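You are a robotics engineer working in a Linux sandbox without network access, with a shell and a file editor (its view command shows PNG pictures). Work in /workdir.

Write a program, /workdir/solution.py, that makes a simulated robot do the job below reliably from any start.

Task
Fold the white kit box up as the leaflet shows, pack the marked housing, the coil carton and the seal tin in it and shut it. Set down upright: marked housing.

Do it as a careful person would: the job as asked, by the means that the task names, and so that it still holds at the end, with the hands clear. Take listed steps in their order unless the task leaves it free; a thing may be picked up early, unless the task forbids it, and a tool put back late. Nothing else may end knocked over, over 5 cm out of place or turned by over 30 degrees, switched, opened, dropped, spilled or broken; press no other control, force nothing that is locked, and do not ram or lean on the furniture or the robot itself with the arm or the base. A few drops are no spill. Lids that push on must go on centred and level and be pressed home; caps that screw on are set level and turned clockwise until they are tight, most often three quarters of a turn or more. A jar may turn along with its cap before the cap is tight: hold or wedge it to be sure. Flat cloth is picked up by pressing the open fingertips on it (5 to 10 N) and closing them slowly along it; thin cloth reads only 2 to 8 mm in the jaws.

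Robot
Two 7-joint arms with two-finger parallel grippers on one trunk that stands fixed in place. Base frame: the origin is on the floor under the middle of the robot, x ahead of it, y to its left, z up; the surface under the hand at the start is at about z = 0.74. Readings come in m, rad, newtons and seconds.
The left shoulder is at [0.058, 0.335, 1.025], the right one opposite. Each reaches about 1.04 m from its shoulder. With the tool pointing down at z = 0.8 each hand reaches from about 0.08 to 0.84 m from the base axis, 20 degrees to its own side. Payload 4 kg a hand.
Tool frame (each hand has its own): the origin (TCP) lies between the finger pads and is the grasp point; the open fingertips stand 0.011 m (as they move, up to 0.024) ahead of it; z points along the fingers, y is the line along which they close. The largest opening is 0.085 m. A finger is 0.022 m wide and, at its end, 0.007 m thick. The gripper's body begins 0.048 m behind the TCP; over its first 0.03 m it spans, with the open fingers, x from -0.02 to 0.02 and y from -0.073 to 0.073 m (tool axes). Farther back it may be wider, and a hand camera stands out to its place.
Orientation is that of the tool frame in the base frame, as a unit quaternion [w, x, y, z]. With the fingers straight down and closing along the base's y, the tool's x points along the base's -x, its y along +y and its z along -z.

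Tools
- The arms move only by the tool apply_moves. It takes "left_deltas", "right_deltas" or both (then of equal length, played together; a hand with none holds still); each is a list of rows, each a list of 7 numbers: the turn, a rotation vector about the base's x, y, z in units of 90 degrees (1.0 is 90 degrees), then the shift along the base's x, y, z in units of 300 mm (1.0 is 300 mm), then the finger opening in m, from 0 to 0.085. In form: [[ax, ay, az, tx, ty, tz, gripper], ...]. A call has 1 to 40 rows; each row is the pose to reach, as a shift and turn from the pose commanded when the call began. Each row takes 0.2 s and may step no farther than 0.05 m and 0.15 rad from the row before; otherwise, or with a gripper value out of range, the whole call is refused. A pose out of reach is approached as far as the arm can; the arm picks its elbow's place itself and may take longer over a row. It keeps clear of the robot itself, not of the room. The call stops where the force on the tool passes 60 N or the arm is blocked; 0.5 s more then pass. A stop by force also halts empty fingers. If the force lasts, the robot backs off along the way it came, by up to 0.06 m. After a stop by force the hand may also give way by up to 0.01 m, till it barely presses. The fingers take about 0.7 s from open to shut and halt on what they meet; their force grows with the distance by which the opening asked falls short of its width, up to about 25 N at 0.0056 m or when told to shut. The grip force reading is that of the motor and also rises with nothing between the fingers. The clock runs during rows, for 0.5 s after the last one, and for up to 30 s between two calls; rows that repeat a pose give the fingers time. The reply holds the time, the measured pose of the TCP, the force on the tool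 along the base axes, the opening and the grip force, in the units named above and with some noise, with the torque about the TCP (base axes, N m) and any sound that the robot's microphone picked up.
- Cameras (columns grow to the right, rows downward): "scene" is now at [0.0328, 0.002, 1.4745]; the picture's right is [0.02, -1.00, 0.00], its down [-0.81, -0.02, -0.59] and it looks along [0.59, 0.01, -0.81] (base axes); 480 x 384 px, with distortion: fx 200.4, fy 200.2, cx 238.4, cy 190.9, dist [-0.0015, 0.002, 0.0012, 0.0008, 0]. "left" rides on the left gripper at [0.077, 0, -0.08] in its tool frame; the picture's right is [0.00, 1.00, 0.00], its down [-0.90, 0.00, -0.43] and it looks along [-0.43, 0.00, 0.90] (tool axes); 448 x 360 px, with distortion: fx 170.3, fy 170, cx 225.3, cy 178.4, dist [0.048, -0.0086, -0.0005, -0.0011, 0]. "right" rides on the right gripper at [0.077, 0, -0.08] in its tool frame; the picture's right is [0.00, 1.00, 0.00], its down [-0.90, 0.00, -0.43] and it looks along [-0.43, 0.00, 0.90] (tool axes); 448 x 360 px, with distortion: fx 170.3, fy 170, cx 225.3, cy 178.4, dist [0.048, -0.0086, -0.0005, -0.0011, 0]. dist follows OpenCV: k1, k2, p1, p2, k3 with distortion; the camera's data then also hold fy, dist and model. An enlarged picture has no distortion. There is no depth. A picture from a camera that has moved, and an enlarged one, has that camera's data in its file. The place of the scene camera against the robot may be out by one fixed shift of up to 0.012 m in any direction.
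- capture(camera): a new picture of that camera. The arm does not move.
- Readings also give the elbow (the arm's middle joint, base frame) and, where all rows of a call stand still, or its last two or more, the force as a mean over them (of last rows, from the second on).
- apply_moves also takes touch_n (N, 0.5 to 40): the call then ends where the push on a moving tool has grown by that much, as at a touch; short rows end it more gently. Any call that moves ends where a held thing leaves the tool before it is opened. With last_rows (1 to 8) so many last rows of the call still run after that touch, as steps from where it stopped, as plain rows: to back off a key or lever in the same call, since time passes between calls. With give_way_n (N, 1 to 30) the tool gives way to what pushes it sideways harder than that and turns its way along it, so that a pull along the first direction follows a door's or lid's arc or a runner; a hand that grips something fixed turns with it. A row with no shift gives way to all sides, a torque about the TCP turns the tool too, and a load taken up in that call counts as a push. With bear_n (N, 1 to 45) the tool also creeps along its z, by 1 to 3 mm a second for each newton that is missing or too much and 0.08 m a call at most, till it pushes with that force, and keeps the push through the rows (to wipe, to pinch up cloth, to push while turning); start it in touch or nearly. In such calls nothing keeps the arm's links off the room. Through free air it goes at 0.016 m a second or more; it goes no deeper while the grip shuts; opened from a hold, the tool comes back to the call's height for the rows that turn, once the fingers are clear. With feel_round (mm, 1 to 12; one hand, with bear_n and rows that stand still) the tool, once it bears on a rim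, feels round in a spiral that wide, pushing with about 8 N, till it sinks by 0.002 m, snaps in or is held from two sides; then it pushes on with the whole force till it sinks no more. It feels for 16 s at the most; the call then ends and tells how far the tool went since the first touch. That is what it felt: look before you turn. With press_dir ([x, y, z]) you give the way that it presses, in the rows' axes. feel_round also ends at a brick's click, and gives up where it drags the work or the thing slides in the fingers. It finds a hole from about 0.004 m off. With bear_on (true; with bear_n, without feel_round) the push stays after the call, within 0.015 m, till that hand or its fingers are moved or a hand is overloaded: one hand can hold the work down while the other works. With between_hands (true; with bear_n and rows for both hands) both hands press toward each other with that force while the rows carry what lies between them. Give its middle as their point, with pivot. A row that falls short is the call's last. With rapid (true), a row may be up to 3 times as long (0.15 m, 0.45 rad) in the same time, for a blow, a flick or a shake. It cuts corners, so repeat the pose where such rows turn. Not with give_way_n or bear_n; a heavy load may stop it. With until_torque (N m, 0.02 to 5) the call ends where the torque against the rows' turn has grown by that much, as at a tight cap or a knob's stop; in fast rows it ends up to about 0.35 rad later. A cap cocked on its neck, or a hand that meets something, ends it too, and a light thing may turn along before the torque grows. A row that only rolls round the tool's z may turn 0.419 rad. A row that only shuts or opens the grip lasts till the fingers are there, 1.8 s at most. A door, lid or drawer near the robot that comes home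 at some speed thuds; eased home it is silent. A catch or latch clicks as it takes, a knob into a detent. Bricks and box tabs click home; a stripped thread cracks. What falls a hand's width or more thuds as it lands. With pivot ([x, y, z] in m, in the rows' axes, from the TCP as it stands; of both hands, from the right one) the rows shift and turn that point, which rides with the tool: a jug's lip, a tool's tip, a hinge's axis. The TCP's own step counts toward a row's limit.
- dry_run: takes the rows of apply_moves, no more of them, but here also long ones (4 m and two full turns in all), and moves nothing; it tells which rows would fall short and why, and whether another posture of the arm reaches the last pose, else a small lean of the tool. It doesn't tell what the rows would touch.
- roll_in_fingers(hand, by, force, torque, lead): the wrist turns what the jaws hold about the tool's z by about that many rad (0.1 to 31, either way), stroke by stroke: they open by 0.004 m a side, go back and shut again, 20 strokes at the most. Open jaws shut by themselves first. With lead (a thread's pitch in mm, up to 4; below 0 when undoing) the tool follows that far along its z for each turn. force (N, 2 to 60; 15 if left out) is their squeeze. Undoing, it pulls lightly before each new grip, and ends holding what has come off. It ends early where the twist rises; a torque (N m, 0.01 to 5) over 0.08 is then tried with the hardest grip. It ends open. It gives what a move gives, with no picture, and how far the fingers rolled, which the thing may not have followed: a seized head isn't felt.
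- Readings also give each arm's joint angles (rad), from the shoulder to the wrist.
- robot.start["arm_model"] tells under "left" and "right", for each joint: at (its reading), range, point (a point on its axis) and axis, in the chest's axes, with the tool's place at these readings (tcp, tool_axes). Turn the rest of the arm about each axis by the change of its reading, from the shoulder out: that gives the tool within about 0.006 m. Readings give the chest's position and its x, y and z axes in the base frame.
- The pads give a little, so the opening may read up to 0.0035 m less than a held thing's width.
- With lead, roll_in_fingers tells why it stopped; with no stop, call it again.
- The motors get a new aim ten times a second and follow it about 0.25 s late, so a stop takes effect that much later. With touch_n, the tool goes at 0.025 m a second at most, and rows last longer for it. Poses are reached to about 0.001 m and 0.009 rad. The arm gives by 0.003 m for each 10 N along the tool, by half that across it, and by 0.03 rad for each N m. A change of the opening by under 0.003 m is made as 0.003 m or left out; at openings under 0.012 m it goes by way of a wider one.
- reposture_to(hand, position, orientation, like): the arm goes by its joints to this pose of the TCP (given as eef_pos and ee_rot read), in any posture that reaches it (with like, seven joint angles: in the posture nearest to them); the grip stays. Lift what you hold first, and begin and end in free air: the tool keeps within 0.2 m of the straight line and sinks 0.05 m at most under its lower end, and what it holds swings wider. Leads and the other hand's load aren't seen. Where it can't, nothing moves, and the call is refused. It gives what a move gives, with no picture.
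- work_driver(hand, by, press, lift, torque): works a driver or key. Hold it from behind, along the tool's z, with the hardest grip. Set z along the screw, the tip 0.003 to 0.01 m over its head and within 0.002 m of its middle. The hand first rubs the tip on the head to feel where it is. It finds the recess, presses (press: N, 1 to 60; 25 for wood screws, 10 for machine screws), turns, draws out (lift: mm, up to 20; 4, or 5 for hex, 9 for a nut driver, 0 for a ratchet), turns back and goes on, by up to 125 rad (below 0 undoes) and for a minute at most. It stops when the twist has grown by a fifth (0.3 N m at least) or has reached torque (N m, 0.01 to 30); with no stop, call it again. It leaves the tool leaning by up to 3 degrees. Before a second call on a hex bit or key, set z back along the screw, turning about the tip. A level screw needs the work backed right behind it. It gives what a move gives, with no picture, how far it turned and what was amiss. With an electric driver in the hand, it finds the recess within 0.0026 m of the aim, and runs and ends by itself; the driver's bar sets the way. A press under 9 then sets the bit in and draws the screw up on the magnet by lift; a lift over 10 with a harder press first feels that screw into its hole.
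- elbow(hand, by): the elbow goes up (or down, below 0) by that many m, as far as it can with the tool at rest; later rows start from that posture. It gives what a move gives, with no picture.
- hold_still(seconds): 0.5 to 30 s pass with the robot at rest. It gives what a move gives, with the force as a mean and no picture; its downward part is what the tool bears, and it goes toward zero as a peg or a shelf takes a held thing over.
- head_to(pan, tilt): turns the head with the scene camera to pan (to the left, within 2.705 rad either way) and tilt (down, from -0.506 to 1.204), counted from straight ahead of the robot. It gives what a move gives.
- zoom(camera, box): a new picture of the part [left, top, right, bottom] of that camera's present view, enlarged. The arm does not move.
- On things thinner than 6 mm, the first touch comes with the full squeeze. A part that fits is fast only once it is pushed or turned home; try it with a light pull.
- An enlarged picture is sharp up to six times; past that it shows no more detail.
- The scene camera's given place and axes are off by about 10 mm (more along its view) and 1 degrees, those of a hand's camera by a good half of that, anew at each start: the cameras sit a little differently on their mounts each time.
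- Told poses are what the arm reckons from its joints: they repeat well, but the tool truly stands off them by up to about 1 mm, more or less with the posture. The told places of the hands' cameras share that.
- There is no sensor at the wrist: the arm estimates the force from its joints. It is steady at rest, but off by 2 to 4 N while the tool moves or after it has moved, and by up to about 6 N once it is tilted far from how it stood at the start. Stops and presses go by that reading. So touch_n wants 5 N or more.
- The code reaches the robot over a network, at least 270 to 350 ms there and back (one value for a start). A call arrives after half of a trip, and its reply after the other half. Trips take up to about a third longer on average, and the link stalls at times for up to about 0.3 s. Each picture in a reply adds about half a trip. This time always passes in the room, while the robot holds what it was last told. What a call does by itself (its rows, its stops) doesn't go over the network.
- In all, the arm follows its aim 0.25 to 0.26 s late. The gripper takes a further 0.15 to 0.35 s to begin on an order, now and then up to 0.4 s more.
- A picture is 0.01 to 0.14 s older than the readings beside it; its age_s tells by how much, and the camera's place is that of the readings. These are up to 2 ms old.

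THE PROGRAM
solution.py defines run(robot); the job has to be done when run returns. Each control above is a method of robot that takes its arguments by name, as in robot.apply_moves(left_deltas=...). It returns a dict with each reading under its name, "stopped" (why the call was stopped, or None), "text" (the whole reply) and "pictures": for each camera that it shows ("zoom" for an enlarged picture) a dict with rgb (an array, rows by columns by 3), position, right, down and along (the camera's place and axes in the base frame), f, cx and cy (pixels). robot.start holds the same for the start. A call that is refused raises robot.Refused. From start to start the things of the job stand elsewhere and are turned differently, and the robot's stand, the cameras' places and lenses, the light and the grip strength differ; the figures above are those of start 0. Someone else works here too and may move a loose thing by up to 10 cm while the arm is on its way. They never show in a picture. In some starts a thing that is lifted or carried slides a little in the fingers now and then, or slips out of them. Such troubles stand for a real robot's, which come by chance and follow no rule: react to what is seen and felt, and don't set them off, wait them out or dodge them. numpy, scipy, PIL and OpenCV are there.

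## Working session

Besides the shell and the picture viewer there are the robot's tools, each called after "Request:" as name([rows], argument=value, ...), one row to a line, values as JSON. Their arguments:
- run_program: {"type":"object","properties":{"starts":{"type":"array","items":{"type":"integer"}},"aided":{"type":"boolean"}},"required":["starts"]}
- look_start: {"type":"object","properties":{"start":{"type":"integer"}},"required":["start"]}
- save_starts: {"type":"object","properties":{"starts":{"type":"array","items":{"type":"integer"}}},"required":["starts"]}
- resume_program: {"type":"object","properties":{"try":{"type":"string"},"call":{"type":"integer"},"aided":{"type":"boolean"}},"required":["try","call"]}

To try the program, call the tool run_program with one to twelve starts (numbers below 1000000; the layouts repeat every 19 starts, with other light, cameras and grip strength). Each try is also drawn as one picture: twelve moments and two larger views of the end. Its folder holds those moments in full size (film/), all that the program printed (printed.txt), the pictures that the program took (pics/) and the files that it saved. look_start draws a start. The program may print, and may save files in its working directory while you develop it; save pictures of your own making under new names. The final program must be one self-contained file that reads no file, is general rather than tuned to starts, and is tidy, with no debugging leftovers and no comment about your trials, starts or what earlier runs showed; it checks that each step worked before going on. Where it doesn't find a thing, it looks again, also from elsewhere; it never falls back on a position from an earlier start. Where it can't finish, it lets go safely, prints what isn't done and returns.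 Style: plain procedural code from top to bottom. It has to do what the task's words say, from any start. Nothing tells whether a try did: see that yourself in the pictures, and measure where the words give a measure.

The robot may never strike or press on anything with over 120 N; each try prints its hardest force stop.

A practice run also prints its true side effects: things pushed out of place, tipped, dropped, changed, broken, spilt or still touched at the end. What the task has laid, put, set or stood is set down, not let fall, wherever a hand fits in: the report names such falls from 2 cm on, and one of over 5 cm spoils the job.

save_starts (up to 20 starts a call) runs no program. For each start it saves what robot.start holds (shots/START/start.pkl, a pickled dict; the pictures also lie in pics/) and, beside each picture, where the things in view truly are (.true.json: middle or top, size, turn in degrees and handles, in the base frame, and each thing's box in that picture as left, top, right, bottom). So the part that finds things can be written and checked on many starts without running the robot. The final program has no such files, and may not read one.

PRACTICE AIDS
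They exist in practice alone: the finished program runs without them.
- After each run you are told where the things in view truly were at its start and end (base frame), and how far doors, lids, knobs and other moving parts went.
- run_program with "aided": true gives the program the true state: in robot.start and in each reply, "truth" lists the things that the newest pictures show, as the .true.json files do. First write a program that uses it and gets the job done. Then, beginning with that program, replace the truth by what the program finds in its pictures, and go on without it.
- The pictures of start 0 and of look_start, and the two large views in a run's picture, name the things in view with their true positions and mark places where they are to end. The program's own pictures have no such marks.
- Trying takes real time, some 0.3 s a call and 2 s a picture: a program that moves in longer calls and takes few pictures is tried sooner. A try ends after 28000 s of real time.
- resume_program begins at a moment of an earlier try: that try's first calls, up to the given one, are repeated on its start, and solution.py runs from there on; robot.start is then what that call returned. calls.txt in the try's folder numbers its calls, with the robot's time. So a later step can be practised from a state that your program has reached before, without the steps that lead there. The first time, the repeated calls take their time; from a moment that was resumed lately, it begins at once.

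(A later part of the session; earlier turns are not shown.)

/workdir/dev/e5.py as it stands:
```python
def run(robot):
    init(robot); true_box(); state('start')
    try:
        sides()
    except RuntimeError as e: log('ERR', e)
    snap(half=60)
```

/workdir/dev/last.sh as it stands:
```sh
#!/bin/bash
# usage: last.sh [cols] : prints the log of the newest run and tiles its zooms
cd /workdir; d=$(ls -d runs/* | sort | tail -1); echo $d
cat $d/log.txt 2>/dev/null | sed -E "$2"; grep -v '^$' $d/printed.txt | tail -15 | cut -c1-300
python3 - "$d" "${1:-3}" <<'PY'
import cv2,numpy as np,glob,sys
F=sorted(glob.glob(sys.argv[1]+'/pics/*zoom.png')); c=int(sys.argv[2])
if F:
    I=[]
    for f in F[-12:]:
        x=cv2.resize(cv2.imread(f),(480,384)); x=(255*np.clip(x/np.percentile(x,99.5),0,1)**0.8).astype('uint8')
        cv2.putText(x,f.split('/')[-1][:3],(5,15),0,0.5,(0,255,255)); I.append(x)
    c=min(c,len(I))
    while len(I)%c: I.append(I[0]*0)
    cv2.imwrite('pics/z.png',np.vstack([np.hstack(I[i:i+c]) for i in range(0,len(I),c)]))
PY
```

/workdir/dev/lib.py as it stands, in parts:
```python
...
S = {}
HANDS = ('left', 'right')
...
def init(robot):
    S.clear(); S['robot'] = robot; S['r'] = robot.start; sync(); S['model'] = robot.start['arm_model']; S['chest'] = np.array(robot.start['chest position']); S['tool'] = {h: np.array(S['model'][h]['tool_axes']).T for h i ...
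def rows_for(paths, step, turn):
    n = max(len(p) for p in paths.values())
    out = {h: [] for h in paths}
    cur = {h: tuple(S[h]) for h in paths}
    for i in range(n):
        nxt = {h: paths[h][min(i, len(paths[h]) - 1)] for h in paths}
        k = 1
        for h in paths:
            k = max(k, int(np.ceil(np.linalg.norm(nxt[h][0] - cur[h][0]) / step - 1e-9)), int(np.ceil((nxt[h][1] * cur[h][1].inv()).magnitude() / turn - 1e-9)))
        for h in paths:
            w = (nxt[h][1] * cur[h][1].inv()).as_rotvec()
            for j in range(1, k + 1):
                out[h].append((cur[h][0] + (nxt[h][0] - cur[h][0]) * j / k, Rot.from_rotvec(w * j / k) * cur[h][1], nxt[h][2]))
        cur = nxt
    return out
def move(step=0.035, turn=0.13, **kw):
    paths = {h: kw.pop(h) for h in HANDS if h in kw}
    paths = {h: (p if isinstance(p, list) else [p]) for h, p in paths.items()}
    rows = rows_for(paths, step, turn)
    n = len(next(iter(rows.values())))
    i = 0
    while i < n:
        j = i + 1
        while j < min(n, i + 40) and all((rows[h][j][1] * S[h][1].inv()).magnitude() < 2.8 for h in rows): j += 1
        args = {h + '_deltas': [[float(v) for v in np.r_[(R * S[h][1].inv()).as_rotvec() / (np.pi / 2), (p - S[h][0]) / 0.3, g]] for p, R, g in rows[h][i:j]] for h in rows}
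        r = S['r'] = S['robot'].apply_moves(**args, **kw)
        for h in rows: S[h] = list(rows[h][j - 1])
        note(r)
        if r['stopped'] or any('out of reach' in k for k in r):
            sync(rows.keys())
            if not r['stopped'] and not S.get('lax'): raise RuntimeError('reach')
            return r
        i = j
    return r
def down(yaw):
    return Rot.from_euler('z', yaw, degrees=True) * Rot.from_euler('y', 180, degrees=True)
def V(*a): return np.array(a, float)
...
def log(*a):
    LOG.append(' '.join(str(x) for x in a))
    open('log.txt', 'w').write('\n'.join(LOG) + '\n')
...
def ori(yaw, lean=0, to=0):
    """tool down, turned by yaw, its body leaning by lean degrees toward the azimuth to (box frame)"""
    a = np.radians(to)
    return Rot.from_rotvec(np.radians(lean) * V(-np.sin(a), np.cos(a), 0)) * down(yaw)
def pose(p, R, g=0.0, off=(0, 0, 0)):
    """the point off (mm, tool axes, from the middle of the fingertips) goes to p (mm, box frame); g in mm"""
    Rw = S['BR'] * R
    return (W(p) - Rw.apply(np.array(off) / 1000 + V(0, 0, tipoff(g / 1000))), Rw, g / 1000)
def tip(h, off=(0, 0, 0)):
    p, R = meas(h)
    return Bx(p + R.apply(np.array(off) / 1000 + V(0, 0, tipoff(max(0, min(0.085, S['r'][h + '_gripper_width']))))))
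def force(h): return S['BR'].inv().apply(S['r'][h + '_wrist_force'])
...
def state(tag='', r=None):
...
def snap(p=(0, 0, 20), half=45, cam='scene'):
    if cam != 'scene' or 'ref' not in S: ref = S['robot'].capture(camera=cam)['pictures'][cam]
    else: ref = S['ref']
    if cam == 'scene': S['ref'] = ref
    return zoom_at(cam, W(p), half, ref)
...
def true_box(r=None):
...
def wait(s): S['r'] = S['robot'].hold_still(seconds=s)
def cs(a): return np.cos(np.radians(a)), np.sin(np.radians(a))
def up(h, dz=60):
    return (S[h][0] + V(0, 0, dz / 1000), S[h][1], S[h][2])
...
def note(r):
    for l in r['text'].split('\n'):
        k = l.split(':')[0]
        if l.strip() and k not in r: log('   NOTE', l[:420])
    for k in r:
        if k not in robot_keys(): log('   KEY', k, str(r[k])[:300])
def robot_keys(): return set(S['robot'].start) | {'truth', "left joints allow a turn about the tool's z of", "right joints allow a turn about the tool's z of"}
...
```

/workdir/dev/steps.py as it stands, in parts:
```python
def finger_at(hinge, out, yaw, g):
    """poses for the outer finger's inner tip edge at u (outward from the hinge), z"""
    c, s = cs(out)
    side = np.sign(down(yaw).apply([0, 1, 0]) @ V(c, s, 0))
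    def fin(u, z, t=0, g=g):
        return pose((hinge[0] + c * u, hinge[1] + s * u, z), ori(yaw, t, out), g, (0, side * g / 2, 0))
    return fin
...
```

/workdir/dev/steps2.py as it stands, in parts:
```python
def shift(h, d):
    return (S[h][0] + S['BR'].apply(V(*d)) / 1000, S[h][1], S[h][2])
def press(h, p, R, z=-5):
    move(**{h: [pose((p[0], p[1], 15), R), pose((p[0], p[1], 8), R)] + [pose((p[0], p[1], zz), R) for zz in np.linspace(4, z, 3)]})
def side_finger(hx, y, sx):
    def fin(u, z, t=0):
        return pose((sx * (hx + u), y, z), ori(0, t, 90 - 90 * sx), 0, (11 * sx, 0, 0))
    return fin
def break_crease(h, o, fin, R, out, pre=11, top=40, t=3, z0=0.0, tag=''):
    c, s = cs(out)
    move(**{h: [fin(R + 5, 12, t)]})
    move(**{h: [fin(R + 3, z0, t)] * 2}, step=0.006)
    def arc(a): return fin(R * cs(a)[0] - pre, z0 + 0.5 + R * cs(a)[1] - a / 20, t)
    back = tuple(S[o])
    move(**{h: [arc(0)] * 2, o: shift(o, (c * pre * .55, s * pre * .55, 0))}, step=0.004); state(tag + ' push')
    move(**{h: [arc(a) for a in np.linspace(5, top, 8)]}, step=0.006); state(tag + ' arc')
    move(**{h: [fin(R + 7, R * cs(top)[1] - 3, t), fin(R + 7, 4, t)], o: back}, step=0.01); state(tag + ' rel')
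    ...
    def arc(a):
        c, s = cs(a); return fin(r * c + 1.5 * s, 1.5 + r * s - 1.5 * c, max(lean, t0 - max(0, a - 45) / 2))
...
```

```bash
cd /workdir && cat > dev/e6.py <<'E'
def ang(name):
    for t in S['r'].get('truth', []):
        if t['name'] == 'white kit box ' + name: return t['now']
    return -99
def probe(h, o, fin, R, out, pre, t, z0, tag, name):
    c, s = cs(out)
    move(**{h: [fin(R + 5, 12, t)]})
    move(**{h: [fin(R + 3, z0, t)] * 2}, step=0.006)
    f0 = force(h); z00 = tip(h)[2]
    back = tuple(S[o])
    move(**{h: [fin(R - pre, z0, t)] * 2, o: shift(o, (c * pre * .55, s * pre * .55, 0))}, step=0.004)
    L = ['%.1f(%.0f,%.0f)' % (ang(name), force(h) @ V(c, s, 0), force(h)[2])]
    for dz in (1.5, 3, 4.5, 6, 8):
        move(**{h: [fin(R - pre, z0 + dz, t)] * 2})
        L.append('%.1f(%.0f,%.0f)' % (ang(name), force(h) @ V(c, s, 0), force(h)[2]))
    log(tag, 'pre', pre, 't', t, 'z0', z0, 'Fz0 %.0f' % f0[2], ' '.join(L), 'hold %.0f' % force(o)[2])
    move(**{h: [fin(R + 6, 10, t)], o: back}, step=0.01)
def run(robot):
    init(robot); true_box(); state('start')
    RL = ori(0, 35, 90)
    move(left=pose((0, 48, 80), RL), right=side_finger(81.5, -25, -1)(47, 80, 3))
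    press('left', (0, 48), RL, -7)
    for t, z0 in ((0, 0), (3, 1), (-8, 0), (5, 1)):
        true_box()
        probe('right', 'left', side_finger(81.5, -25, -1), 41.8, 180, 12, t, z0, 'side', 'left side')
    move(right=up('right'))
    move(right=finger_at((-81.5, -15), 180, 90, 85)(47, 60, 12))
    for t, z0, pre in ((2, 0.5, 12), (6, 0.5, 12), (12, 0.5, 12), (20, 1.5, 12), (12, 0.5, 7), (12, -1.5, 7), (20, 1.5, 7)):
        true_box()
        probe('right', 'left', finger_at((-81.5, -15), 180, 90, 85), 41.8, 180, pre, t, z0, 'inner', 'left side')
E
python3 - <<'E'
s=open('/workdir/dev/steps.py').read()
open('/workdir/dev/steps2.py','a').write(s[:s.index('def press')])
E
cat dev/lib.py dev/steps2.py dev/e6.py > solution.py
```

```text
(no output)
```

Request:
run_program(starts=[12], aided=true)

```text
start 12: the program ran to its end; ended at 140 s after 103 calls; force stops 0; side effects: kit box is still touched; picture: runs/017_start12/film.png
truly, at the start (base frame, m): white kit box middle [0.454, 0.152, 0.741], turned -3.0 degrees; marked housing middle [0.461, -0.198, 0.756], turned 101.0 degrees; white kit box inside top [0.454, 0.153, 0.743], turned -3.0 degrees; coil carton middle [0.374, -0.121, 0.755], turned 73.0 degrees; seal tin middle [0.57, -0.194, 0.75], turned -49.0 degrees; white kit box right side middle [0.557, 0.147, 0.741], turned to 0.0 degrees (shut 90.0, open 0.0); white kit box right front ear middle [0.553, 0.062, 0.741], turned to -0.0 degrees (shut 90.0, open 0.0); white kit box front wall middle [0.45, 0.069, 0.741], turned to -0.0 degrees (shut 90.0, open 0.0); white kit box right back ear middle [0.561, 0.229, 0.741], turned to 0.0 degrees (shut 90.0, open 0.0); white kit box wall top middle [0.449, 0.044,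 0.741], turned to -0.0 degrees (shut 90.0, open 0.0); white kit box back wall middle [0.458, 0.235, 0.741], turned to -0.0 degrees (shut 90.0, open 0.0); white kit box inner wall middle [0.448, 0.019, 0.741], turned to 0.0 degrees (shut 90.0, open 0.0); white kit box left side middle [0.351, 0.157, 0.741], turned to 0.0 degrees (shut 90.0, open 0.0); leaflet middle [0.769, 0.034, 0.873], turned -96.0 degrees; white kit box right lid wing middle [0.555, 0.311, 0.741], turned to 0.0 degrees (shut 90.0, open 0.0); white kit box left front ear middle [0.347, 0.072, 0.741], turned to -0.0 degrees (shut 90.0, open 0.0)
truly, at the end (base frame, m): white kit box middle [0.468, 0.154, 0.741], turned 5.0 degrees; marked housing middle [0.461, -0.198, 0.756], turned 101.0 degrees; white kit box inside top [0.468, 0.156, 0.743], turned 5.0 degrees; coil carton middle [0.374, -0.121, 0.755], turned 73.0 degrees; seal tin middle [0.57, -0.194, 0.75], turned -49.0 degrees; white kit box back wall middle [0.461, 0.237, 0.741], turned to 0.3 degrees (shut 90.0, open 0.0); white kit box left side middle [0.366, 0.145, 0.742], turned to 0.8 degrees (shut 90.0, open 0.0); white kit box left front ear middle [0.373, 0.06, 0.742], turned to -0.0 degrees (shut 90.0, open 0.0); white kit box left back ear middle [0.359, 0.228, 0.742], turned to 0.2 degrees (shut 90.0, open 0.0); white kit box lid middle [0.454, 0.315, 0.742], turned to -0.2 degrees (shut 90.0, open 0.0); white kit box right back ear middle [0.564, 0.246, 0.742], turned to 0.2 degrees (shut 90.0, open 0.0); white kit box front wall middle [0.476, 0.071, 0.742], turned to -0.0 degrees (shut 90.0, open 0.0); white kit box right side middle [0.571, 0.163, 0.742], turned to 0.2 degrees (shut 90.0, open 0.0); white kit box wall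 top middle [0.478, 0.047, 0.742], turned to -0.0 degrees (shut 90.0, open 0.0); white kit box left lid wing middle [0.362, 0.31, 0.742], turned to 0.0 degrees (shut 90.0, open 0.0); white kit box right lid wing middle [0.546, 0.326, 0.742], turned to -0.0 degrees (shut 90.0, open 0.0)
truly, parts that move: white kit box right side turns from 90 (shut) to 0 (open) degrees: 0 at the start, 0 to 0.2 on the way, 0.2 at the end; white kit box right front ear turns from 90 (shut) to 0 (open) degrees: -0 at the start, -0 to -0 on the way, -0 at the end; white kit box front wall turns from 90 (shut) to 0 (open) degrees: -0 at the start, -0 to -0 on the way, -0 at the end; white kit box right back ear turns from 90 (shut) to 0 (open) degrees: 0 at the start, 0 to 0.2 on the way, 0.2 at the end; white kit box wall top turns from 90 (shut) to 0 (open) degrees: -0 at the start, -0 to -0 on the way, -0 at the end; white kit box back wall turns from 90 (shut) to 0 (open) degrees: -0 at the start, -0 to 0.3 on the way, 0.3 at the end; white kit box inner wall turns from 90 (shut) to 0 (open) degrees: 0 at the start, 0 to 0 on the way, 0 at the end; white kit box left side turns from 90 (shut) to 0 (open) degrees: 0 at the start, 0 to 8 on the way, 0.8 at the end
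```

```bash
cd /workdir && dev/last.sh
```

```text
runs/017_start12
start | t0  box 0,0,1 -3 | L 74.3,-16.6,231.3 F0,0,0 g85.1 R 35.1,-427.9,263.7 F0,0,0 g85.1 
side pre 12 t 0 z0 0 Fz0 -0 0.1(14,3) 0.1(12,1) 1.6(12,0) 3.4(12,0) 5.0(12,0) 7.9(12,-1) hold 27
side pre 12 t 3 z0 1 Fz0 3 0.3(15,6) 0.4(15,3) 0.4(15,1) 2.9(13,1) 3.5(13,0) 7.2(12,-0) hold 27
side pre 12 t -8 z0 0 Fz0 1 1.0(16,6) 1.0(14,3) 1.2(14,0) 2.7(13,-1) 5.5(14,-2) 8.0(12,0) hold 26
side pre 12 t 5 z0 1 Fz0 4 0.4(14,5) 0.4(14,4) 0.4(14,2) 1.8(12,-1) 2.9(12,-1) 6.4(10,-0) hold 26
inner pre 12 t 2 z0 0.5 Fz0 2 1.3(15,5) 1.6(15,4) 2.0(15,2) 4.0(14,-0) 5.6(14,-0) 7.4(14,-1) hold 27
inner pre 12 t 6 z0 0.5 Fz0 2 0.4(15,4) 0.4(15,3) 0.9(14,1) 2.7(13,1) 4.5(14,1) 7.3(13,0) hold 27
inner pre 12 t 12 z0 0.5 Fz0 3 0.6(17,6) 0.6(16,5) 0.7(15,1) 2.3(16,2) 4.0(15,0) 7.0(15,0) hold 27
inner pre 12 t 20 z0 1.5 Fz0 3 0.5(15,6) 0.5(15,3) 0.6(15,1) 2.0(14,1) 4.3(13,1) 7.3(13,-0) hold 26
inner pre 7 t 12 z0 0.5 Fz0 4 0.7(10,5) 0.7(10,3) 1.0(10,2) 2.3(10,2) 4.7(9,0) 6.9(9,-1) hold 27
inner pre 7 t 12 z0 -1.5 Fz0 5 0.6(9,6) 0.7(10,4) 0.7(9,3) 1.2(8,0) 3.1(8,0) 5.2(9,1) hold 27
inner pre 7 t 20 z0 1.5 Fz0 4 1.0(7,7) 1.0(7,5) 1.0(7,3) 3.2(6,1) 5.1(6,1) 7.4(8,1) hold 27
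```

```bash
cd /workdir && python3 - <<'E'
s=open('dev/steps2.py').read()
a=s.index('def press'); b=s.index('def side_finger')
s=s[:a]+'''def press(h, p, R, want=30, z0=3):
    move(**{h: [pose((p[0], p[1], z0 + 14), R), pose((p[0], p[1], z0 + 6), R)]})
    f0 = force(h)[2]
    move(**{h: [pose((p[0], p[1], z0 + zz), R) for zz in (1, -3, -7, -7, -7)]})
    f = force(h)[2] - f0; d = tip(h)[2] - (z0 - 7)
    k = np.clip(f / max(d, 1), 1.2, 3.5)
    move(**{h: [shift(h, (0, 0, -np.clip((want - f) / k, -5, 10)))] * 3}, step=0.004)
    log('press', h, 'f0 %.1f f %.1f d %.1f k %.2f -> %.1f' % (f0, f, d, k, force(h)[2] - f0))
'''+s[b:]
s=s.replace("pre=11, top=40, t=3, z0=0.0","pre=12, top=40, t=0, z0=-2")
s=s.replace("def arc(a): return fin(R * cs(a)[0] - pre, z0 + 0.5 + R * cs(a)[1] - a / 20, t)","def arc(a): return fin(R * cs(a)[0] - pre, z0 + R * cs(a)[1], t)")
open('dev/steps2.py','w').write(s)
E
cat dev/lib.py dev/steps2.py dev/e5.py > solution.py
```

```text
(no output)
```

Request:
run_program(starts=[12], aided=true)

```text
start 12: the program ran to its end; ended at 62 s after 26 calls; force stops 0; side effects: kit box is still touched; picture: runs/018_start12/film.png
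truly, at the start (base frame, m): white kit box middle [0.454, 0.152, 0.741], turned -3.0 degrees; marked housing middle [0.461, -0.198, 0.756], turned 101.0 degrees; white kit box inside top [0.454, 0.153, 0.743], turned -3.0 degrees; coil carton middle [0.374, -0.121, 0.755], turned 73.0 degrees; seal tin middle [0.57, -0.194, 0.75], turned -49.0 degrees; white kit box right side middle [0.557, 0.147, 0.741], turned to 0.0 degrees (shut 90.0, open 0.0); white kit box right front ear middle [0.553, 0.062, 0.741], turned to -0.0 degrees (shut 90.0, open 0.0); white kit box front wall middle [0.45, 0.069, 0.741], turned to -0.0 degrees (shut 90.0, open 0.0); white kit box right back ear middle [0.561, 0.229, 0.741], turned to 0.0 degrees (shut 90.0, open 0.0); white kit box wall top middle [0.449, 0.044, 0.741], turned to -0.0 degrees (shut 90.0, open 0.0); white kit box back wall middle [0.458, 0.235, 0.741], turned to -0.0 degrees (shut 90.0, open 0.0); white kit box inner wall middle [0.448, 0.019, 0.741], turned to 0.0 degrees (shut 90.0, open 0.0); white kit box left side middle [0.351, 0.157, 0.741], turned to 0.0 degrees (shut 90.0, open 0.0); leaflet middle [0.769, 0.034, 0.873], turned -96.0 degrees; white kit box right lid wing middle [0.555, 0.311, 0.741], turned to 0.0 degrees (shut 90.0, open 0.0); white kit box left front ear middle [0.347, 0.072, 0.741], turned to -0.0 degrees (shut 90.0, open 0.0)
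truly, at the end (base frame, m): white kit box middle [0.46, 0.156, 0.741], turned -5.0 degrees; marked housing middle [0.461, -0.198, 0.756], turned 101.0 degrees; white kit box inside top [0.46, 0.158, 0.743], turned -5.0 degrees; coil carton middle [0.374, -0.121, 0.755], turned 73.0 degrees; seal tin middle [0.57, -0.194, 0.75], turned -49.0 degrees; white kit box front wall middle [0.453, 0.073, 0.742], turned to 0.1 degrees (shut 90.0, open 0.0); white kit box wall top middle [0.451, 0.048, 0.742], turned to -0.0 degrees (shut 90.0, open 0.0); white kit box right side middle [0.545, 0.149, 0.763], turned to 80.0 degrees (shut 90.0, open 0.0); white kit box inner wall middle [0.448, 0.024, 0.742], turned to -0.0 degrees (shut 90.0, open 0.0); white kit box right front ear middle [0.538, 0.064, 0.763], turned to -1.1 degrees (shut 90.0, open 0.0); white kit box left front ear middle [0.367, 0.078, 0.762], turned to -1.3 degrees (shut 90.0, open 0.0); white kit box right back ear middle [0.552, 0.231, 0.762], turned to -1.1 degrees (shut 90.0, open 0.0); white kit box left side middle [0.375, 0.163, 0.763], turned to 79.4 degrees (shut 90.0, open 0.0); white kit box back wall middle [0.467, 0.239, 0.742], turned to 0.0 degrees (shut 90.0, open 0.0); white kit box left back ear middle [0.381, 0.245, 0.762], turned to -1.4 degrees (shut 90.0, open 0.0); white kit box right lid wing middle [0.566, 0.311, 0.742], turned to 0.0 degrees (shut 90.0, open 0.0)
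truly, parts that move: white kit box right side turns from 90 (shut) to 0 (open) degrees: 0 at the start, 0 to 136 on the way, 80 at the end; white kit box right front ear turns from 90 (shut) to 0 (open) degrees: -0 at the start, -3.4 to -0 on the way, -1.1 at the end; white kit box front wall turns from 90 (shut) to 0 (open) degrees: -0 at the start, -0 to 0.1 on the way, 0.1 at the end; white kit box right back ear turns from 90 (shut) to 0 (open) degrees: 0 at the start, -3.4 to 0 on the way, -1.1 at the end; white kit box wall top turns from 90 (shut) to 0 (open) degrees: -0 at the start, -0 to -0 on the way, -0 at the end; white kit box back wall turns from 90 (shut) to 0 (open) degrees: -0 at the start, -0 to -0 on the way, 0 at the end; white kit box inner wall turns from 90 (shut) to 0 (open) degrees: 0 at the start, 0 to 0 on the way, -0 at the end; white kit box left side turns from 90 (shut) to 0 (open) degrees: 0 at the start, 0 to 135 on the way, 79.4 at the end
```

```bash
cd /workdir && dev/last.sh
```

```text
runs/018_start12
start | t0  box 0,0,1 -3 | L 74.3,-16.6,231.3 F0,0,0 g85.1 R 35.1,-427.9,263.7 F0,0,0 g85.1 
   KEY left_mean force [1.08, -1.0, 1.1]
   KEY right_mean force [-1.81, -5.09, 15.7]
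   KEY left_mean force [1.04, -1.01, 1.07]
   KEY right_mean force [-4.11, -8.98, 28.55]
press right f0 0.5 f 15.0 d 8.3 k 1.81 -> 28.0
side push | t15  box 1,1,1 -3 | L -133.3,26.2,1.3 F-20,-2,17 g0.0 R 1.8,-42.1,4.4 F6,-6,27 g0.0 
side arc | t18 Ls=30 box 5,1,1 -5 | L -123.2,29.9,23.4 F-17,4,4 g0.0 R 3.9,-41.3,4.2 F7,-3,26 g0.0 
side rel | t20 Ls=10 box 5,1,1 -5 | L -140.9,25.7,4.0 F0,-0,1 g0.0 R 3.9,-41.1,4.2 F-0,-7,29 g0.0 
side over | t23 Ls=134 box 4,1,1 -7 | L -67.6,25.1,24.0 F-2,-1,6 g0.0 R 2.9,-40.9,4.6 F3,-4,27 g0.0 
side held | t31 Ls=135 LFe=-2 LBe=-2 box 4,1,1 -7 | L -67.4,25.3,23.8 F-2,-1,5 g0.0 R 2.9,-40.7,4.6 F3,-4,27 g0.0 
side rest | t34 Ls=79 LFe=-1 LBe=-1 box 4,1,1 -7 | L -104.2,25.7,71.6 F2,-1,-0 g0.0 R 2.8,-40.7,4.6 F3,-4,28 g0.0 
side push | t42 Ls=79 LFe=-1 LBe=-1 box -3,2,1 -5 | L 132.4,28.7,2.1 F14,1,0 g0.0 R -1.5,-41.0,4.3 F-6,-3,29 g0.0 
side arc | t44 Ls=79 Rs=42 LFe=-1 LBe=-1 box -3,2,1 -5 | L 121.2,28.7,30.9 F12,3,4 g0.0 R -1.6,-41.1,4.3 F-6,-4,29 g0.0 
side rel | t46 Ls=79 Rs=17 LFe=-1 LBe=-1 box -3,2,1 -5 | L 141.5,24.0,4.7 F1,-1,1 g0.0 R -1.5,-41.0,4.3 F2,-1,27 g0.0 
side over | t50 Ls=79 Rs=135 LFe=-1 RFe=-1 RBe=-1 box 0,0,1 -5 | L 71.7,24.4,26.1 F4,-1,5 g0.0 R 0.1,-42.7,4.3 F2,-1,27 g0.0 
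side held | t58 Ls=79 Rs=136 LFe=-1 RFe=-3 RBe=-3 box 0,0,1 -5 | L 71.2,24.5,25.8 F3,-1,5 g0.0 R -0.1,-42.6,4.5 F2,-1,27 g0.0 
side rest | t61 Ls=79 Rs=80 LFe=-1 RFe=-1 LBe=-1 RBe=-1 box 0,0,1 -5 | L 105.0,25.1,70.7 F0,-1,0 g0.0 R -0.1,-42.5,4.5 F2,-1,27 g0.0 
```

```bash
cd /workdir && sed -i "s/        if k not in robot_keys(): log/        if k not in robot_keys() and 'mean force' not in k: log/" dev/lib.py && cat >> dev/steps2.py <<'E'
def ear(h, sx, sy, amax, dwell=4, lean=12, r=36, z=14):
    """closed fingers sweep the ear round its upright hinge"""
    R = ori(0, lean, 90 * sy)
    def at(a, z=z):
        c, s = cs(a)
        e = V(-sx * s, sy * c); n = V(sx * c, sy * s)
        p = V(sx * 84, sy * 58.3) + e * r + n * (1.5 + 11 * abs(c) + 8 * abs(s))
        return pose((p[0], p[1], z), R)
    move(**{h: [at(-25, 75), at(-25)]})
    move(**{h: [at(a) for a in np.linspace(0, amax, 11)]}, step=0.015); state('ear over')
    wait(dwell); state('ear held')
    move(**{h: [at(a) for a in np.linspace(amax, 75, 4)[1:]] + [at(75, 75)]}, step=0.025); state('ear rest')
def ears():
    for sx in (1, -1):
        true_box(); ear('left', sx, 1, 155)
    RL = ori(0, 35, 90)
    true_box()
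    move(right=pose((0, -80, 90), ori(0, 20, -90)), left=pose((0, 45, 80), RL))
    press('left', (0, 42), RL)
    for sx in (1, -1):
        true_box(); ear('right', sx, -1, 155)
E
cat > dev/e5.py <<'E'
def run(robot):
    init(robot); true_box(); state('start')
    S['right'] = list(shift('right', (0, 0, -15)))
    S['left'][2] = S['right'][2] = 0
    try:
        ears()
    except RuntimeError as e: log('ERR', e)
    snap(half=60)
E
python3 - <<'E'
s=open('/workdir/dev/e5.py').read().replace("    S['right'] = list(shift('right', (0, 0, -15)))\n","")
open('/workdir/dev/e5.py','w').write(s)
E
cat dev/lib.py dev/steps2.py dev/e5.py > solution.py; tail -4 runs/018_start12/calls.txt
```

```text
23 59.2 s apply_moves
24 61.1 s apply_moves
25 61.5 s capture
26 61.9 s zoom
```

Request:
resume_program(try="018_start12", call=24, aided=true)

```text
start 12: the program ran to its end; ended at 119 s after 22 calls; force stops 0; side effects: kit box is still touched; picture: runs/019_start12/film.png
truly, at the start (base frame, m): white kit box middle [0.454, 0.152, 0.741], turned -3.0 degrees; marked housing middle [0.461, -0.198, 0.756], turned 101.0 degrees; white kit box inside top [0.454, 0.153, 0.743], turned -3.0 degrees; coil carton middle [0.374, -0.121, 0.755], turned 73.0 degrees; seal tin middle [0.57, -0.194, 0.75], turned -49.0 degrees; white kit box right side middle [0.557, 0.147, 0.741], turned to 0.0 degrees (shut 90.0, open 0.0); white kit box right front ear middle [0.553, 0.062, 0.741], turned to -0.0 degrees (shut 90.0, open 0.0); white kit box front wall middle [0.45, 0.069, 0.741], turned to -0.0 degrees (shut 90.0, open 0.0); white kit box right back ear middle [0.561, 0.229, 0.741], turned to 0.0 degrees (shut 90.0, open 0.0); white kit box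 wall top middle [0.449, 0.044, 0.741], turned to -0.0 degrees (shut 90.0, open 0.0); white kit box back wall middle [0.458, 0.235, 0.741], turned to -0.0 degrees (shut 90.0, open 0.0); white kit box inner wall middle [0.448, 0.019, 0.741], turned to 0.0 degrees (shut 90.0, open 0.0); white kit box left side middle [0.351, 0.157, 0.741], turned to 0.0 degrees (shut 90.0, open 0.0); leaflet middle [0.769, 0.034, 0.873], turned -96.0 degrees; white kit box right lid wing middle [0.555, 0.311, 0.741], turned to 0.0 degrees (shut 90.0, open 0.0); white kit box left front ear middle [0.347, 0.072, 0.741], turned to -0.0 degrees (shut 90.0, open 0.0)
truly, at the end (base frame, m): white kit box middle [0.479, 0.168, 0.741], turned -2.0 degrees; marked housing middle [0.461, -0.198, 0.756], turned 101.0 degrees; white kit box inside top [0.479, 0.17, 0.743], turned -2.0 degrees; coil carton middle [0.374, -0.121, 0.755], turned 73.0 degrees; seal tin middle [0.57, -0.194, 0.75], turned -49.0 degrees; white kit box back wall middle [0.482, 0.251, 0.742], turned to 0.4 degrees (shut 90.0, open 0.0); white kit box left back ear middle [0.42, 0.23, 0.767], turned to 88.0 degrees (shut 90.0, open 0.0); white kit box left front ear middle [0.391, 0.086, 0.763], turned to 2.3 degrees (shut 90.0, open 0.0); white kit box right back ear middle [0.544, 0.224, 0.768], turned to 88.5 degrees (shut 90.0, open 0.0); white kit box left side middle [0.393, 0.172, 0.763], turned to 79.6 degrees (shut 90.0, open 0.0); white kit box right side middle [0.565, 0.164, 0.762], turned to 75.2 degrees (shut 90.0, open 0.0); white kit box lid middle [0.485, 0.329, 0.742], turned to -0.3 degrees (shut 90.0, open 0.0); white kit box right front ear middle [0.537, 0.112, 0.769], turned to 100.2 degrees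 (shut 90.0, open 0.0); white kit box front wall middle [0.475, 0.085, 0.742], turned to 0.3 degrees (shut 90.0, open 0.0); white kit box wall top middle [0.474, 0.06, 0.742], turned to 0.6 degrees (shut 90.0, open 0.0); white kit box inner wall middle [0.473, 0.035, 0.742], turned to -0.0 degrees (shut 90.0, open 0.0)
truly, parts that move: white kit box right side turns from 90 (shut) to 0 (open) degrees: 0 at the start, 0 to 136 on the way, 75.2 at the end; white kit box right front ear turns from 90 (shut) to 0 (open) degrees: -0 at the start, -3.4 to 172 on the way, 100.2 at the end; white kit box front wall turns from 90 (shut) to 0 (open) degrees: -0 at the start, -0.1 to 0.3 on the way, 0.3 at the end; white kit box right back ear turns from 90 (shut) to 0 (open) degrees: 0 at the start, -3.4 to 153.8 on the way, 88.5 at the end; white kit box wall top turns from 90 (shut) to 0 (open) degrees: -0 at the start, -0 to 0.7 on the way, 0.6 at the end; white kit box back wall turns from 90 (shut) to 0 (open) degrees: -0 at the start, -0 to 0.4 on the way, 0.4 at the end; white kit box inner wall turns from 90 (shut) to 0 (open) degrees: 0 at the start, 0 to 0 on the way, -0 at the end; white kit box left side turns from 90 (shut) to 0 (open) degrees: 0 at the start, 0 to 135 on the way, 79.6 at the end
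```

```bash
cd /workdir && dev/last.sh
```

```text
runs/019_start12
start | t61 Ls=79 Rs=80 LFe=-1 RFe=-1 LBe=-1 RBe=-1 box 0,0,1 -5 | L 104.9,25.3,70.6 F0,-1,0 g0.0 R 0.0,-42.4,4.5 F2,-1,27 g0.0 
ear over | t66 Ls=79 Rs=77 LFe=-1 RFe=-1 RBe=154 box 0,0,1 -5 | L 55.7,31.6,13.7 F0,-0,1 g0.0 R 0.1,-42.5,4.5 F2,-1,27 g0.0 
ear held | t71 Ls=79 Rs=76 LFe=-1 RFe=-1 RBe=153 box 0,0,1 -5 | L 55.4,31.4,14.0 F-0,-1,1 g0.0 R 0.1,-42.4,4.5 F2,-2,27 g0.0 
ear rest | t73 Ls=79 Rs=76 LFe=-1 RFe=-1 RBe=89 box 0,0,1 -5 | L 52.3,79.5,75.2 F2,-1,-0 g0.0 R 0.1,-42.4,4.5 F2,-2,27 g0.0 
ear over | t78 Ls=76 Rs=76 LFe=-1 RFe=-1 LBe=152 RBe=89 box 0,0,1 -5 | L -55.2,32.1,14.5 F2,-1,-0 g0.0 R -0.0,-42.4,4.5 F2,-1,27 g0.0 
ear held | t83 Ls=76 Rs=76 LFe=-1 RFe=-1 LBe=152 RBe=89 box 0,0,1 -5 | L -55.1,32.2,14.6 F2,-1,0 g0.0 R -0.0,-42.3,4.5 F2,-1,26 g0.0 
ear rest | t85 Ls=76 Rs=76 LFe=-1 RFe=-1 LBe=88 RBe=89 box 0,0,1 -5 | L -52.5,79.4,75.2 F-1,-1,-1 g0.0 R -0.0,-42.3,4.5 F2,-1,27 g0.0 
press left f0 0.1 f 20.5 d 8.7 k 2.37 -> 29.4
ear over | t98 Ls=76 Rs=76 RFe=172 LBe=88 RBe=89 T=1 box -10,3,1 -13 | L 0.7,49.3,4.9 F-5,6,29 g0.0 R 50.8,-37.8,3.4 F-1,-7,10 g0.0 
ear held | t103 Ls=76 Rs=76 RFe=172 LBe=88 RBe=89 T=1 box -9,3,1 -13 | L 0.9,49.2,4.9 F-5,6,29 g0.0 R 51.2,-37.6,3.3 F-1,-7,10 g0.0 
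ear rest | t105 Ls=76 Rs=75 RFe=101 LBe=88 RBe=89 T=1 box -9,3,1 -13 | L 1.3,48.9,4.9 F-5,5,29 g0.0 R 47.5,-84.0,58.7 F-0,-0,-0 g0.0 
ear over | t111 Ls=92 Rs=75 LFe=12 RFe=100 LBe=88 RBe=88 T=1 box 23,23,1 -5 | L 13.0,54.2,4.8 F6,12,25 g0.0 R -61.0,-51.2,1.0 F-5,-30,17 g0.0 
ear held | t116 Ls=92 Rs=75 LFe=11 RFe=100 LBe=88 RBe=88 box 23,24,1 -5 | L 12.9,54.7,4.8 F6,12,25 g0.0 R -61.7,-49.1,1.1 F-5,-26,15 g0.0 
ear rest | t118 Ls=80 Rs=75 LFe=2 RFe=100 LBe=88 RBe=88 box 26,19,1 -2 | L 12.4,48.2,4.9 F6,5,26 g0.0 R -56.5,-84.6,59.3 F0,-0,0 g0.0 
```

```bash
cd /workdir && python3 - <<'E'
s=open('dev/lib.py').read()
s=s.replace("""def rows_for(""","""RESUME = None
CMD = {}
def keep():
    import json
    CMD['%.1f' % S['r']['t']] = {h: [list(map(float, S[h][0])), list(map(float, S[h][1].as_quat())), float(S[h][2])] for h in HANDS}
    json.dump(CMD, open('cmd.json', 'w'))
def resume():
    if RESUME:
        for h in HANDS: S[h] = [np.array(RESUME[h][0]), Rot.from_quat(RESUME[h][1]), RESUME[h][2]]
def rows_for(""",1)
s=s.replace("""            if not r['stopped'] and not S.get('lax'): raise RuntimeError('reach')
            return r
""","""            keep()
            if not r['stopped'] and not S.get('lax'): raise RuntimeError('reach')
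            return r
        keep()
""")
s=s.replace("for h in HANDS}\nRESUME","for h in HANDS}; resume()\nRESUME")
open('dev/lib.py','w').write(s)
E
grep -n "resume()" dev/lib.py | cut -c1-80
cat > dev/mk.py <<'E'
#!/usr/bin/env python3
"""mk.py 'code of run' [run-number call]: builds solution.py for an experiment"""
import sys, glob, json
src = open('/workdir/dev/lib.py').read() + open('/workdir/dev/steps2.py').read()
if len(sys.argv) > 2:
    d = glob.glob('/workdir/runs/%03d_*' % int(sys.argv[2]))[0]
    t = [float(l.split()[1]) for l in open(d + '/calls.txt') if l.split()[0] == sys.argv[3]][0]
    C = json.load(open(d + '/cmd.json'))
    k = max((k for k in C if float(k) <= t + 0.11), key=float)
    src += '\nRESUME = %r\n' % C[k]
    print(d, t, k)
src += '''
def run(robot):
    init(robot); true_box(); state('start')
    try:
        %s
    except RuntimeError as e: log('ERR', e)
    snap(half=60)
''' % sys.argv[1]
open('/workdir/solution.py', 'w').write(src)
E
chmod +x dev/mk.py
cat >> dev/steps2.py <<'E'
def front_lift():
    true_box()
    fin = finger_at((0, -61.5), -90, 0, 40)
    R = 89.5
    move(right=fin(R + 8, 70, 12))
    move(right=[fin(R + 8, 12, 12)])
    move(right=[fin(R + 4, 0, 12)] * 2, step=0.006); state('front down')
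    back = tuple(S['left']); pre = 10
    def arc(a): return fin(R * cs(a)[0] - pre, R * cs(a)[1], 12)
    move(right=[arc(0)] * 2, left=shift('left', (0, -pre * .55, 0)), step=0.004); state('front push')
    for a in (5, 10, 15, 20, 25, 30, 35):
        move(right=[arc(a - 2.5), arc(a)], step=0.006); state('front arc %d' % a)
    snap(half=60)
    move(right=[fin(R + 10, R * cs(35)[1] - 3, 12), fin(R + 10, 6, 12)], left=back, step=0.012); state('front rel')
E
sed -i 's/def ear(h, sx, sy, amax, dwell=4, lean=12, r=36, z=14)/def ear(h, sx, sy, amax, dwell=3, lean=12, r=36, z=10)/' dev/steps2.py
dev/mk.py 'sides(); ears(); snap(half=60); front_lift()'
```

```text
13:    S.clear(); S['robot'] = robot; S['r'] = robot.start; sync(); S['model'] =
20:def resume():
```

Request:
run_program(starts=[12], aided=true)

```text
start 12: the program ran to its end; ended at 132 s after 60 calls; force stops 0; side effects: kit box is still touched; picture: runs/020_start12/film.png
truly, at the start (base frame, m): white kit box middle [0.454, 0.152, 0.741], turned -3.0 degrees; marked housing middle [0.461, -0.198, 0.756], turned 101.0 degrees; white kit box inside top [0.454, 0.153, 0.743], turned -3.0 degrees; coil carton middle [0.374, -0.121, 0.755], turned 73.0 degrees; seal tin middle [0.57, -0.194, 0.75], turned -49.0 degrees; white kit box right side middle [0.557, 0.147, 0.741], turned to 0.0 degrees (shut 90.0, open 0.0); white kit box right front ear middle [0.553, 0.062, 0.741], turned to -0.0 degrees (shut 90.0, open 0.0); white kit box front wall middle [0.45, 0.069, 0.741], turned to -0.0 degrees (shut 90.0, open 0.0); white kit box right back ear middle [0.561, 0.229, 0.741], turned to 0.0 degrees (shut 90.0, open 0.0); white kit box wall top middle [0.449, 0.044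, 0.741], turned to -0.0 degrees (shut 90.0, open 0.0); white kit box back wall middle [0.458, 0.235, 0.741], turned to -0.0 degrees (shut 90.0, open 0.0); white kit box inner wall middle [0.448, 0.019, 0.741], turned to 0.0 degrees (shut 90.0, open 0.0); white kit box left side middle [0.351, 0.157, 0.741], turned to 0.0 degrees (shut 90.0, open 0.0); leaflet middle [0.769, 0.034, 0.873], turned -96.0 degrees; white kit box right lid wing middle [0.555, 0.311, 0.741], turned to 0.0 degrees (shut 90.0, open 0.0); white kit box left front ear middle [0.347, 0.072, 0.741], turned to -0.0 degrees (shut 90.0, open 0.0)
truly, at the end (base frame, m): white kit box middle [0.46, 0.15, 0.741], turned -6.0 degrees; marked housing middle [0.461, -0.198, 0.756], turned 101.0 degrees; white kit box inside top [0.46, 0.151, 0.743], turned -6.0 degrees; coil carton middle [0.374, -0.121, 0.755], turned 73.0 degrees; seal tin middle [0.57, -0.194, 0.75], turned -49.0 degrees; white kit box inner wall middle [0.447, 0.018, 0.744], turned to -1.5 degrees (shut 90.0, open 0.0); white kit box back wall middle [0.468, 0.233, 0.741], turned to 0.3 degrees (shut 90.0, open 0.0); white kit box wall top middle [0.45, 0.042, 0.742], turned to 5.9 degrees (shut 90.0, open 0.0); white kit box left back ear middle [0.403, 0.215, 0.768], turned to 87.6 degrees (shut 90.0, open 0.0); white kit box right back ear middle [0.529, 0.202, 0.768], turned to 88.1 degrees (shut 90.0, open 0.0); white kit box front wall middle [0.452, 0.067, 0.742], turned to -0.1 degrees (shut 90.0, open 0.0); white kit box left front ear middle [0.394, 0.097, 0.769], turned to 87.9 degrees (shut 90.0, open 0.0); white kit box left side middle [0.374, 0.158, 0.762], turned to 75.9 degrees (shut 90.0, open 0.0); white kit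 box right side middle [0.547, 0.141, 0.762], turned to 75.0 degrees (shut 90.0, open 0.0); white kit box lid middle [0.476, 0.31, 0.742], turned to -0.1 degrees (shut 90.0, open 0.0); white kit box right front ear middle [0.515, 0.085, 0.769], turned to 89.0 degrees (shut 90.0, open 0.0)
truly, parts that move: white kit box right side turns from 90 (shut) to 0 (open) degrees: 0 at the start, 0 to 135.6 on the way, 75 at the end; white kit box right front ear turns from 90 (shut) to 0 (open) degrees: -0 at the start, -2.5 to 154.6 on the way, 89 at the end; white kit box front wall turns from 90 (shut) to 0 (open) degrees: -0 at the start, -0.1 to 7.8 on the way, -0.1 at the end; white kit box right back ear turns from 90 (shut) to 0 (open) degrees: 0 at the start, -2.5 to 154.7 on the way, 88.1 at the end; white kit box wall top turns from 90 (shut) to 0 (open) degrees: -0 at the start, -0 to 19.7 on the way, 5.9 at the end; white kit box back wall turns from 90 (shut) to 0 (open) degrees: -0 at the start, -0 to 0.3 on the way, 0.3 at the end; white kit box inner wall turns from 90 (shut) to 0 (open) degrees: 0 at the start, -1.5 to 14.4 on the way, -1.5 at the end; white kit box left side turns from 90 (shut) to 0 (open) degrees: 0 at the start, 0 to 133.6 on the way, 75.9 at the end
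```

```bash
cd /workdir && dev/last.sh | tail -28
```

```text
side arc | t42 Ls=78 Rs=42 box -3,1,1 -5 | L 121.3,28.5,30.5 F12,4,5 g0.0 R -3.6,-41.4,4.5 F-5,-4,26 g0.0 
side rel | t44 Ls=78 Rs=17 box -3,1,1 -5 | L 141.2,24.1,4.1 F1,-0,1 g0.0 R -3.5,-41.3,4.6 F3,-2,24 g0.0 
side over | t47 Ls=78 Rs=135 RFe=-1 RBe=-1 box -1,0,1 -5 | L 71.5,24.7,25.5 F5,-0,5 g0.0 R -2.2,-41.6,4.5 F2,-2,24 g0.0 
side held | t55 Ls=78 Rs=136 RFe=-2 RBe=-2 box -1,0,1 -5 | L 70.9,24.8,25.2 F5,-0,5 g0.0 R -2.3,-41.5,4.5 F2,-2,23 g0.0 
side rest | t58 Ls=78 Rs=80 RFe=-1 RBe=-1 box -1,0,1 -5 | L 104.7,24.6,70.8 F1,-1,-0 g0.0 R -2.4,-41.5,4.5 F2,-2,23 g0.0 
ear over | t63 Ls=78 Rs=78 RFe=-1 RBe=155 box 0,0,1 -5 | L 55.5,31.5,10.1 F-0,-0,2 g0.0 R -1.5,-41.4,4.5 F2,-1,23 g0.0 
ear held | t67 Ls=78 Rs=77 RFe=-1 RBe=154 box 0,0,1 -5 | L 55.1,31.5,10.4 F-0,-0,2 g0.0 R -1.5,-41.4,4.5 F2,-1,23 g0.0 
ear rest | t69 Ls=78 Rs=76 RFe=-1 RBe=88 box 0,0,1 -5 | L 52.1,79.0,75.3 F-0,-1,-1 g0.0 R -1.5,-41.4,4.5 F2,-1,23 g0.0 
ear over | t75 Ls=76 Rs=76 RFe=-1 LBe=153 RBe=88 box 0,0,1 -5 | L -54.5,32.2,9.9 F2,-1,1 g0.0 R -1.5,-41.3,4.5 F2,-1,23 g0.0 
ear held | t79 Ls=76 Rs=76 RFe=-1 LBe=153 RBe=88 box 0,0,1 -5 | L -54.5,32.5,9.9 F2,-1,1 g0.0 R -1.5,-41.3,4.5 F2,-1,23 g0.0 
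ear rest | t81 Ls=75 Rs=76 RFe=-1 LBe=88 RBe=88 box 0,0,1 -5 | L -52.1,79.7,74.9 F0,-1,-1 g0.0 R -1.5,-41.3,4.5 F2,-1,23 g0.0 
press left f0 0.2 f 21.7 d 8.7 k 2.49 -> 29.1
ear over | t95 Ls=75 Rs=75 RFe=155 LBe=88 RBe=88 box 0,0,1 -6 | L 0.8,45.6,4.7 F-4,2,29 g0.0 R 56.5,-32.8,10.4 F-0,0,1 g0.0 
ear held | t99 Ls=75 Rs=75 RFe=154 LBe=88 RBe=88 box 0,0,1 -6 | L 0.9,45.5,4.7 F-4,2,29 g0.0 R 56.3,-32.9,10.0 F0,-1,1 g0.0 
ear rest | t102 Ls=75 Rs=75 RFe=89 LBe=88 RBe=88 box 0,0,1 -6 | L 1.0,45.5,4.7 F-3,2,29 g0.0 R 52.5,-79.5,74.5 F1,1,0 g0.0 
ear over | t107 Ls=76 Rs=75 LFe=155 RFe=89 LBe=88 RBe=88 box 0,0,1 -6 | L 0.9,45.6,4.9 F-3,2,29 g0.0 R -55.5,-31.8,10.5 F1,-2,0 g0.0 
ear held | t111 Ls=76 Rs=75 LFe=154 RFe=89 LBe=88 RBe=88 box 0,0,1 -6 | L 1.0,45.5,4.8 F-3,1,29 g0.0 R -54.9,-32.1,10.4 F2,-1,-0 g0.0 
ear rest | t113 Ls=76 Rs=75 LFe=88 RFe=89 LBe=88 RBe=88 box 0,0,1 -6 | L 1.0,45.5,4.8 F-3,2,29 g0.0 R -52.2,-79.7,75.8 F2,-0,1 g0.0 
front down | t118 Ls=76 Rs=75 LFe=88 RFe=89 LBe=88 RBe=88 box 1,0,1 -6 | L 1.3,45.4,4.9 F-3,1,29 g0.0 R 0.3,-135.8,5.7 F1,-0,4 g40.0 
front push | t120 Ls=76 Rs=75 LFe=88 RFe=89 LBe=88 RBe=88 box 1,0,1 -6 | L 1.3,45.3,4.8 F-5,10,30 g0.0 R 1.1,-130.9,5.2 F-0,-14,8 g42.9 
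front arc 5 | t121 Ls=76 Rs=75 LFe=88 RFe=89 LBe=88 RBe=88 T=2 I=2 box 1,0,1 -6 | L 1.4,45.3,4.8 F-5,9,30 g0.0 R 1.1,-130.9,9.3 F2,-12,0 g42.5 
front arc 10 | t122 Ls=76 Rs=75 LFe=88 RFe=89 LBe=88 RBe=88 F=2 T=7 I=6 box 1,0,1 -6 | L 1.5,45.3,4.8 F-5,9,30 g0.0 R 1.1,-129.5,18.1 F1,-12,2 g42.5 
front arc 15 | t124 Ls=76 Rs=75 LFe=88 RFe=89 LBe=88 RBe=88 F=2 T=11 I=11 box 1,0,1 -6 | L 1.7,45.3,4.7 F-5,9,30 g0.0 R 1.3,-126.8,25.6 F0,-12,3 g42.5 
front arc 20 | t125 Ls=76 Rs=75 LFe=88 RFe=89 LBe=88 RBe=88 F=6 T=14 I=13 box 1,0,1 -6 | L 1.7,45.4,4.6 F-4,11,30 g0.0 R 1.3,-123.9,33.6 F1,-12,3 g42.5 
front arc 25 | t126 Ls=76 Rs=75 LFe=88 RFe=89 LBe=88 RBe=88 F=8 T=20 I=14 box 1,0,1 -6 | L 1.8,45.3,4.6 F-4,11,30 g0.0 R 1.4,-119.4,41.6 F1,-9,4 g42.0 
front arc 30 | t127 Ls=76 Rs=75 LFe=88 RFe=89 LBe=88 RBe=88 T=6 I=-2 box 1,0,1 -6 | L 1.8,45.2,4.6 F-4,10,30 g0.0 R -0.6,-109.3,48.2 F0,-1,0 g40.0 
front arc 35 | t128 Ls=76 Rs=75 LFe=88 RFe=89 LBe=88 RBe=88 T=6 I=-2 box 1,-1,1 -6 | L 2.2,44.4,4.8 F-4,9,30 g0.0 R -0.1,-105.5,55.4 F2,0,2 g40.0 
front rel | t131 Ls=76 Rs=75 LFe=88 RFe=89 LBe=88 RBe=88 T=6 I=-2 box 1,-1,1 -6 | L 2.5,44.0,4.9 F-2,-0,28 g0.0 R 0.3,-141.6,9.7 F2,0,1 g40.0 
```

```bash
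cd /workdir && python3 - <<'E'
s=open('dev/steps2.py').read()
s=s[:s.index('def front_lift')]+'''def front_lift():
    true_box()
    fin = finger_at((0, -61.5), -90, 0, 60)
    R = 89.5
    move(right=[fin(R + 8, 70, 12), fin(R + 8, 12, 12)])
    move(right=[fin(R + 4, 0, 12)] * 2, step=0.006); state('front down')
    back = tuple(S['left']); pre = 10
    def arc(a): return fin(R * cs(a)[0] - pre, R * cs(a)[1], 12)
    move(right=[arc(0)] * 2, left=shift('left', (0, -pre * .55, 0)), step=0.004); state('front push')
    move(right=[arc(a) for a in (3, 6, 9, 12, 15, 18)], step=0.006); state('front arc')
    for u, z, t in ((68, 26, 18), (60, 24, 24), (52, 25, 30)):
        move(right=[fin(u, z, t)], step=0.006); state('front under')
    for a in (35, 50, 65, 80, 92):
        move(right=[fin(56 * cs(a)[0], 56 * cs(a)[1], 30)], step=0.008); state('front up %d' % a)
    snap(half=60)
    move(right=[fin(20, 54, 30), fin(50, 50, 30), fin(110, 50, 25)], left=back, step=0.02); state('front rel')
    snap(half=60)
def roll():
    true_box()
    def lead(u, z, t, g): return pose((0, -61.5 - u, z), ori(0, t, -90), g, (0, g / 2, 0))
    def trail(u, z, t, g): return pose((0, -61.5 - u, z), ori(0, t, -90), g, (0, -g / 2, 0))
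    g = 26
    move(right=[lead(70, 56, 25, g)] * 3); state('roll ready')
    for u, z in ((40, 58), (20, 62), (5, 64), (-8, 62), (-16, 56), (-21, 50)):
        move(right=[lead(u, z, 25, g)], step=0.008); state('roll %d' % u)
    snap(half=60)
    for z, t in ((32, 20), (26, 12), (20, 5), (14, 0)):
        move(right=[trail(2, z, t, g)], step=0.005); state('down %d' % z)
    snap(half=60)
    move(right=[trail(0.5, 12, 0, 14)] * 3); state('pinch'); log(S['r']['text'][-300:])
    move(right=[pose((0, -58.1, 12), ori(0), 0)] * 4); state('pinch'); log(S['r']['text'][-300:])
    move(right=[pose((0, -58.1, 12), ori(0), 30)] * 4 + [pose((0, -58.1, 80), ori(0), 30)]); state('free')
'''
open('dev/steps2.py','w').write(s)
E
grep -n "" runs/020_start12/calls.txt | sed -n 42,48p; dev/mk.py 'front_lift(); roll()' 20 43
```

```text
42:42 107.1 s apply_moves
43:43 110.9 s hold_still
44:44 112.9 s apply_moves
45:45 113.2 s capture
46:46 113.7 s zoom
47:47 115.2 s apply_moves
48:48 116.5 s apply_moves
/workdir/runs/020_start12 110.9 107.1
```

```bash
cd /workdir && dev/mk.py 'front_lift(); roll()' 20 44
```

```text
/workdir/runs/020_start12 112.9 112.9
```

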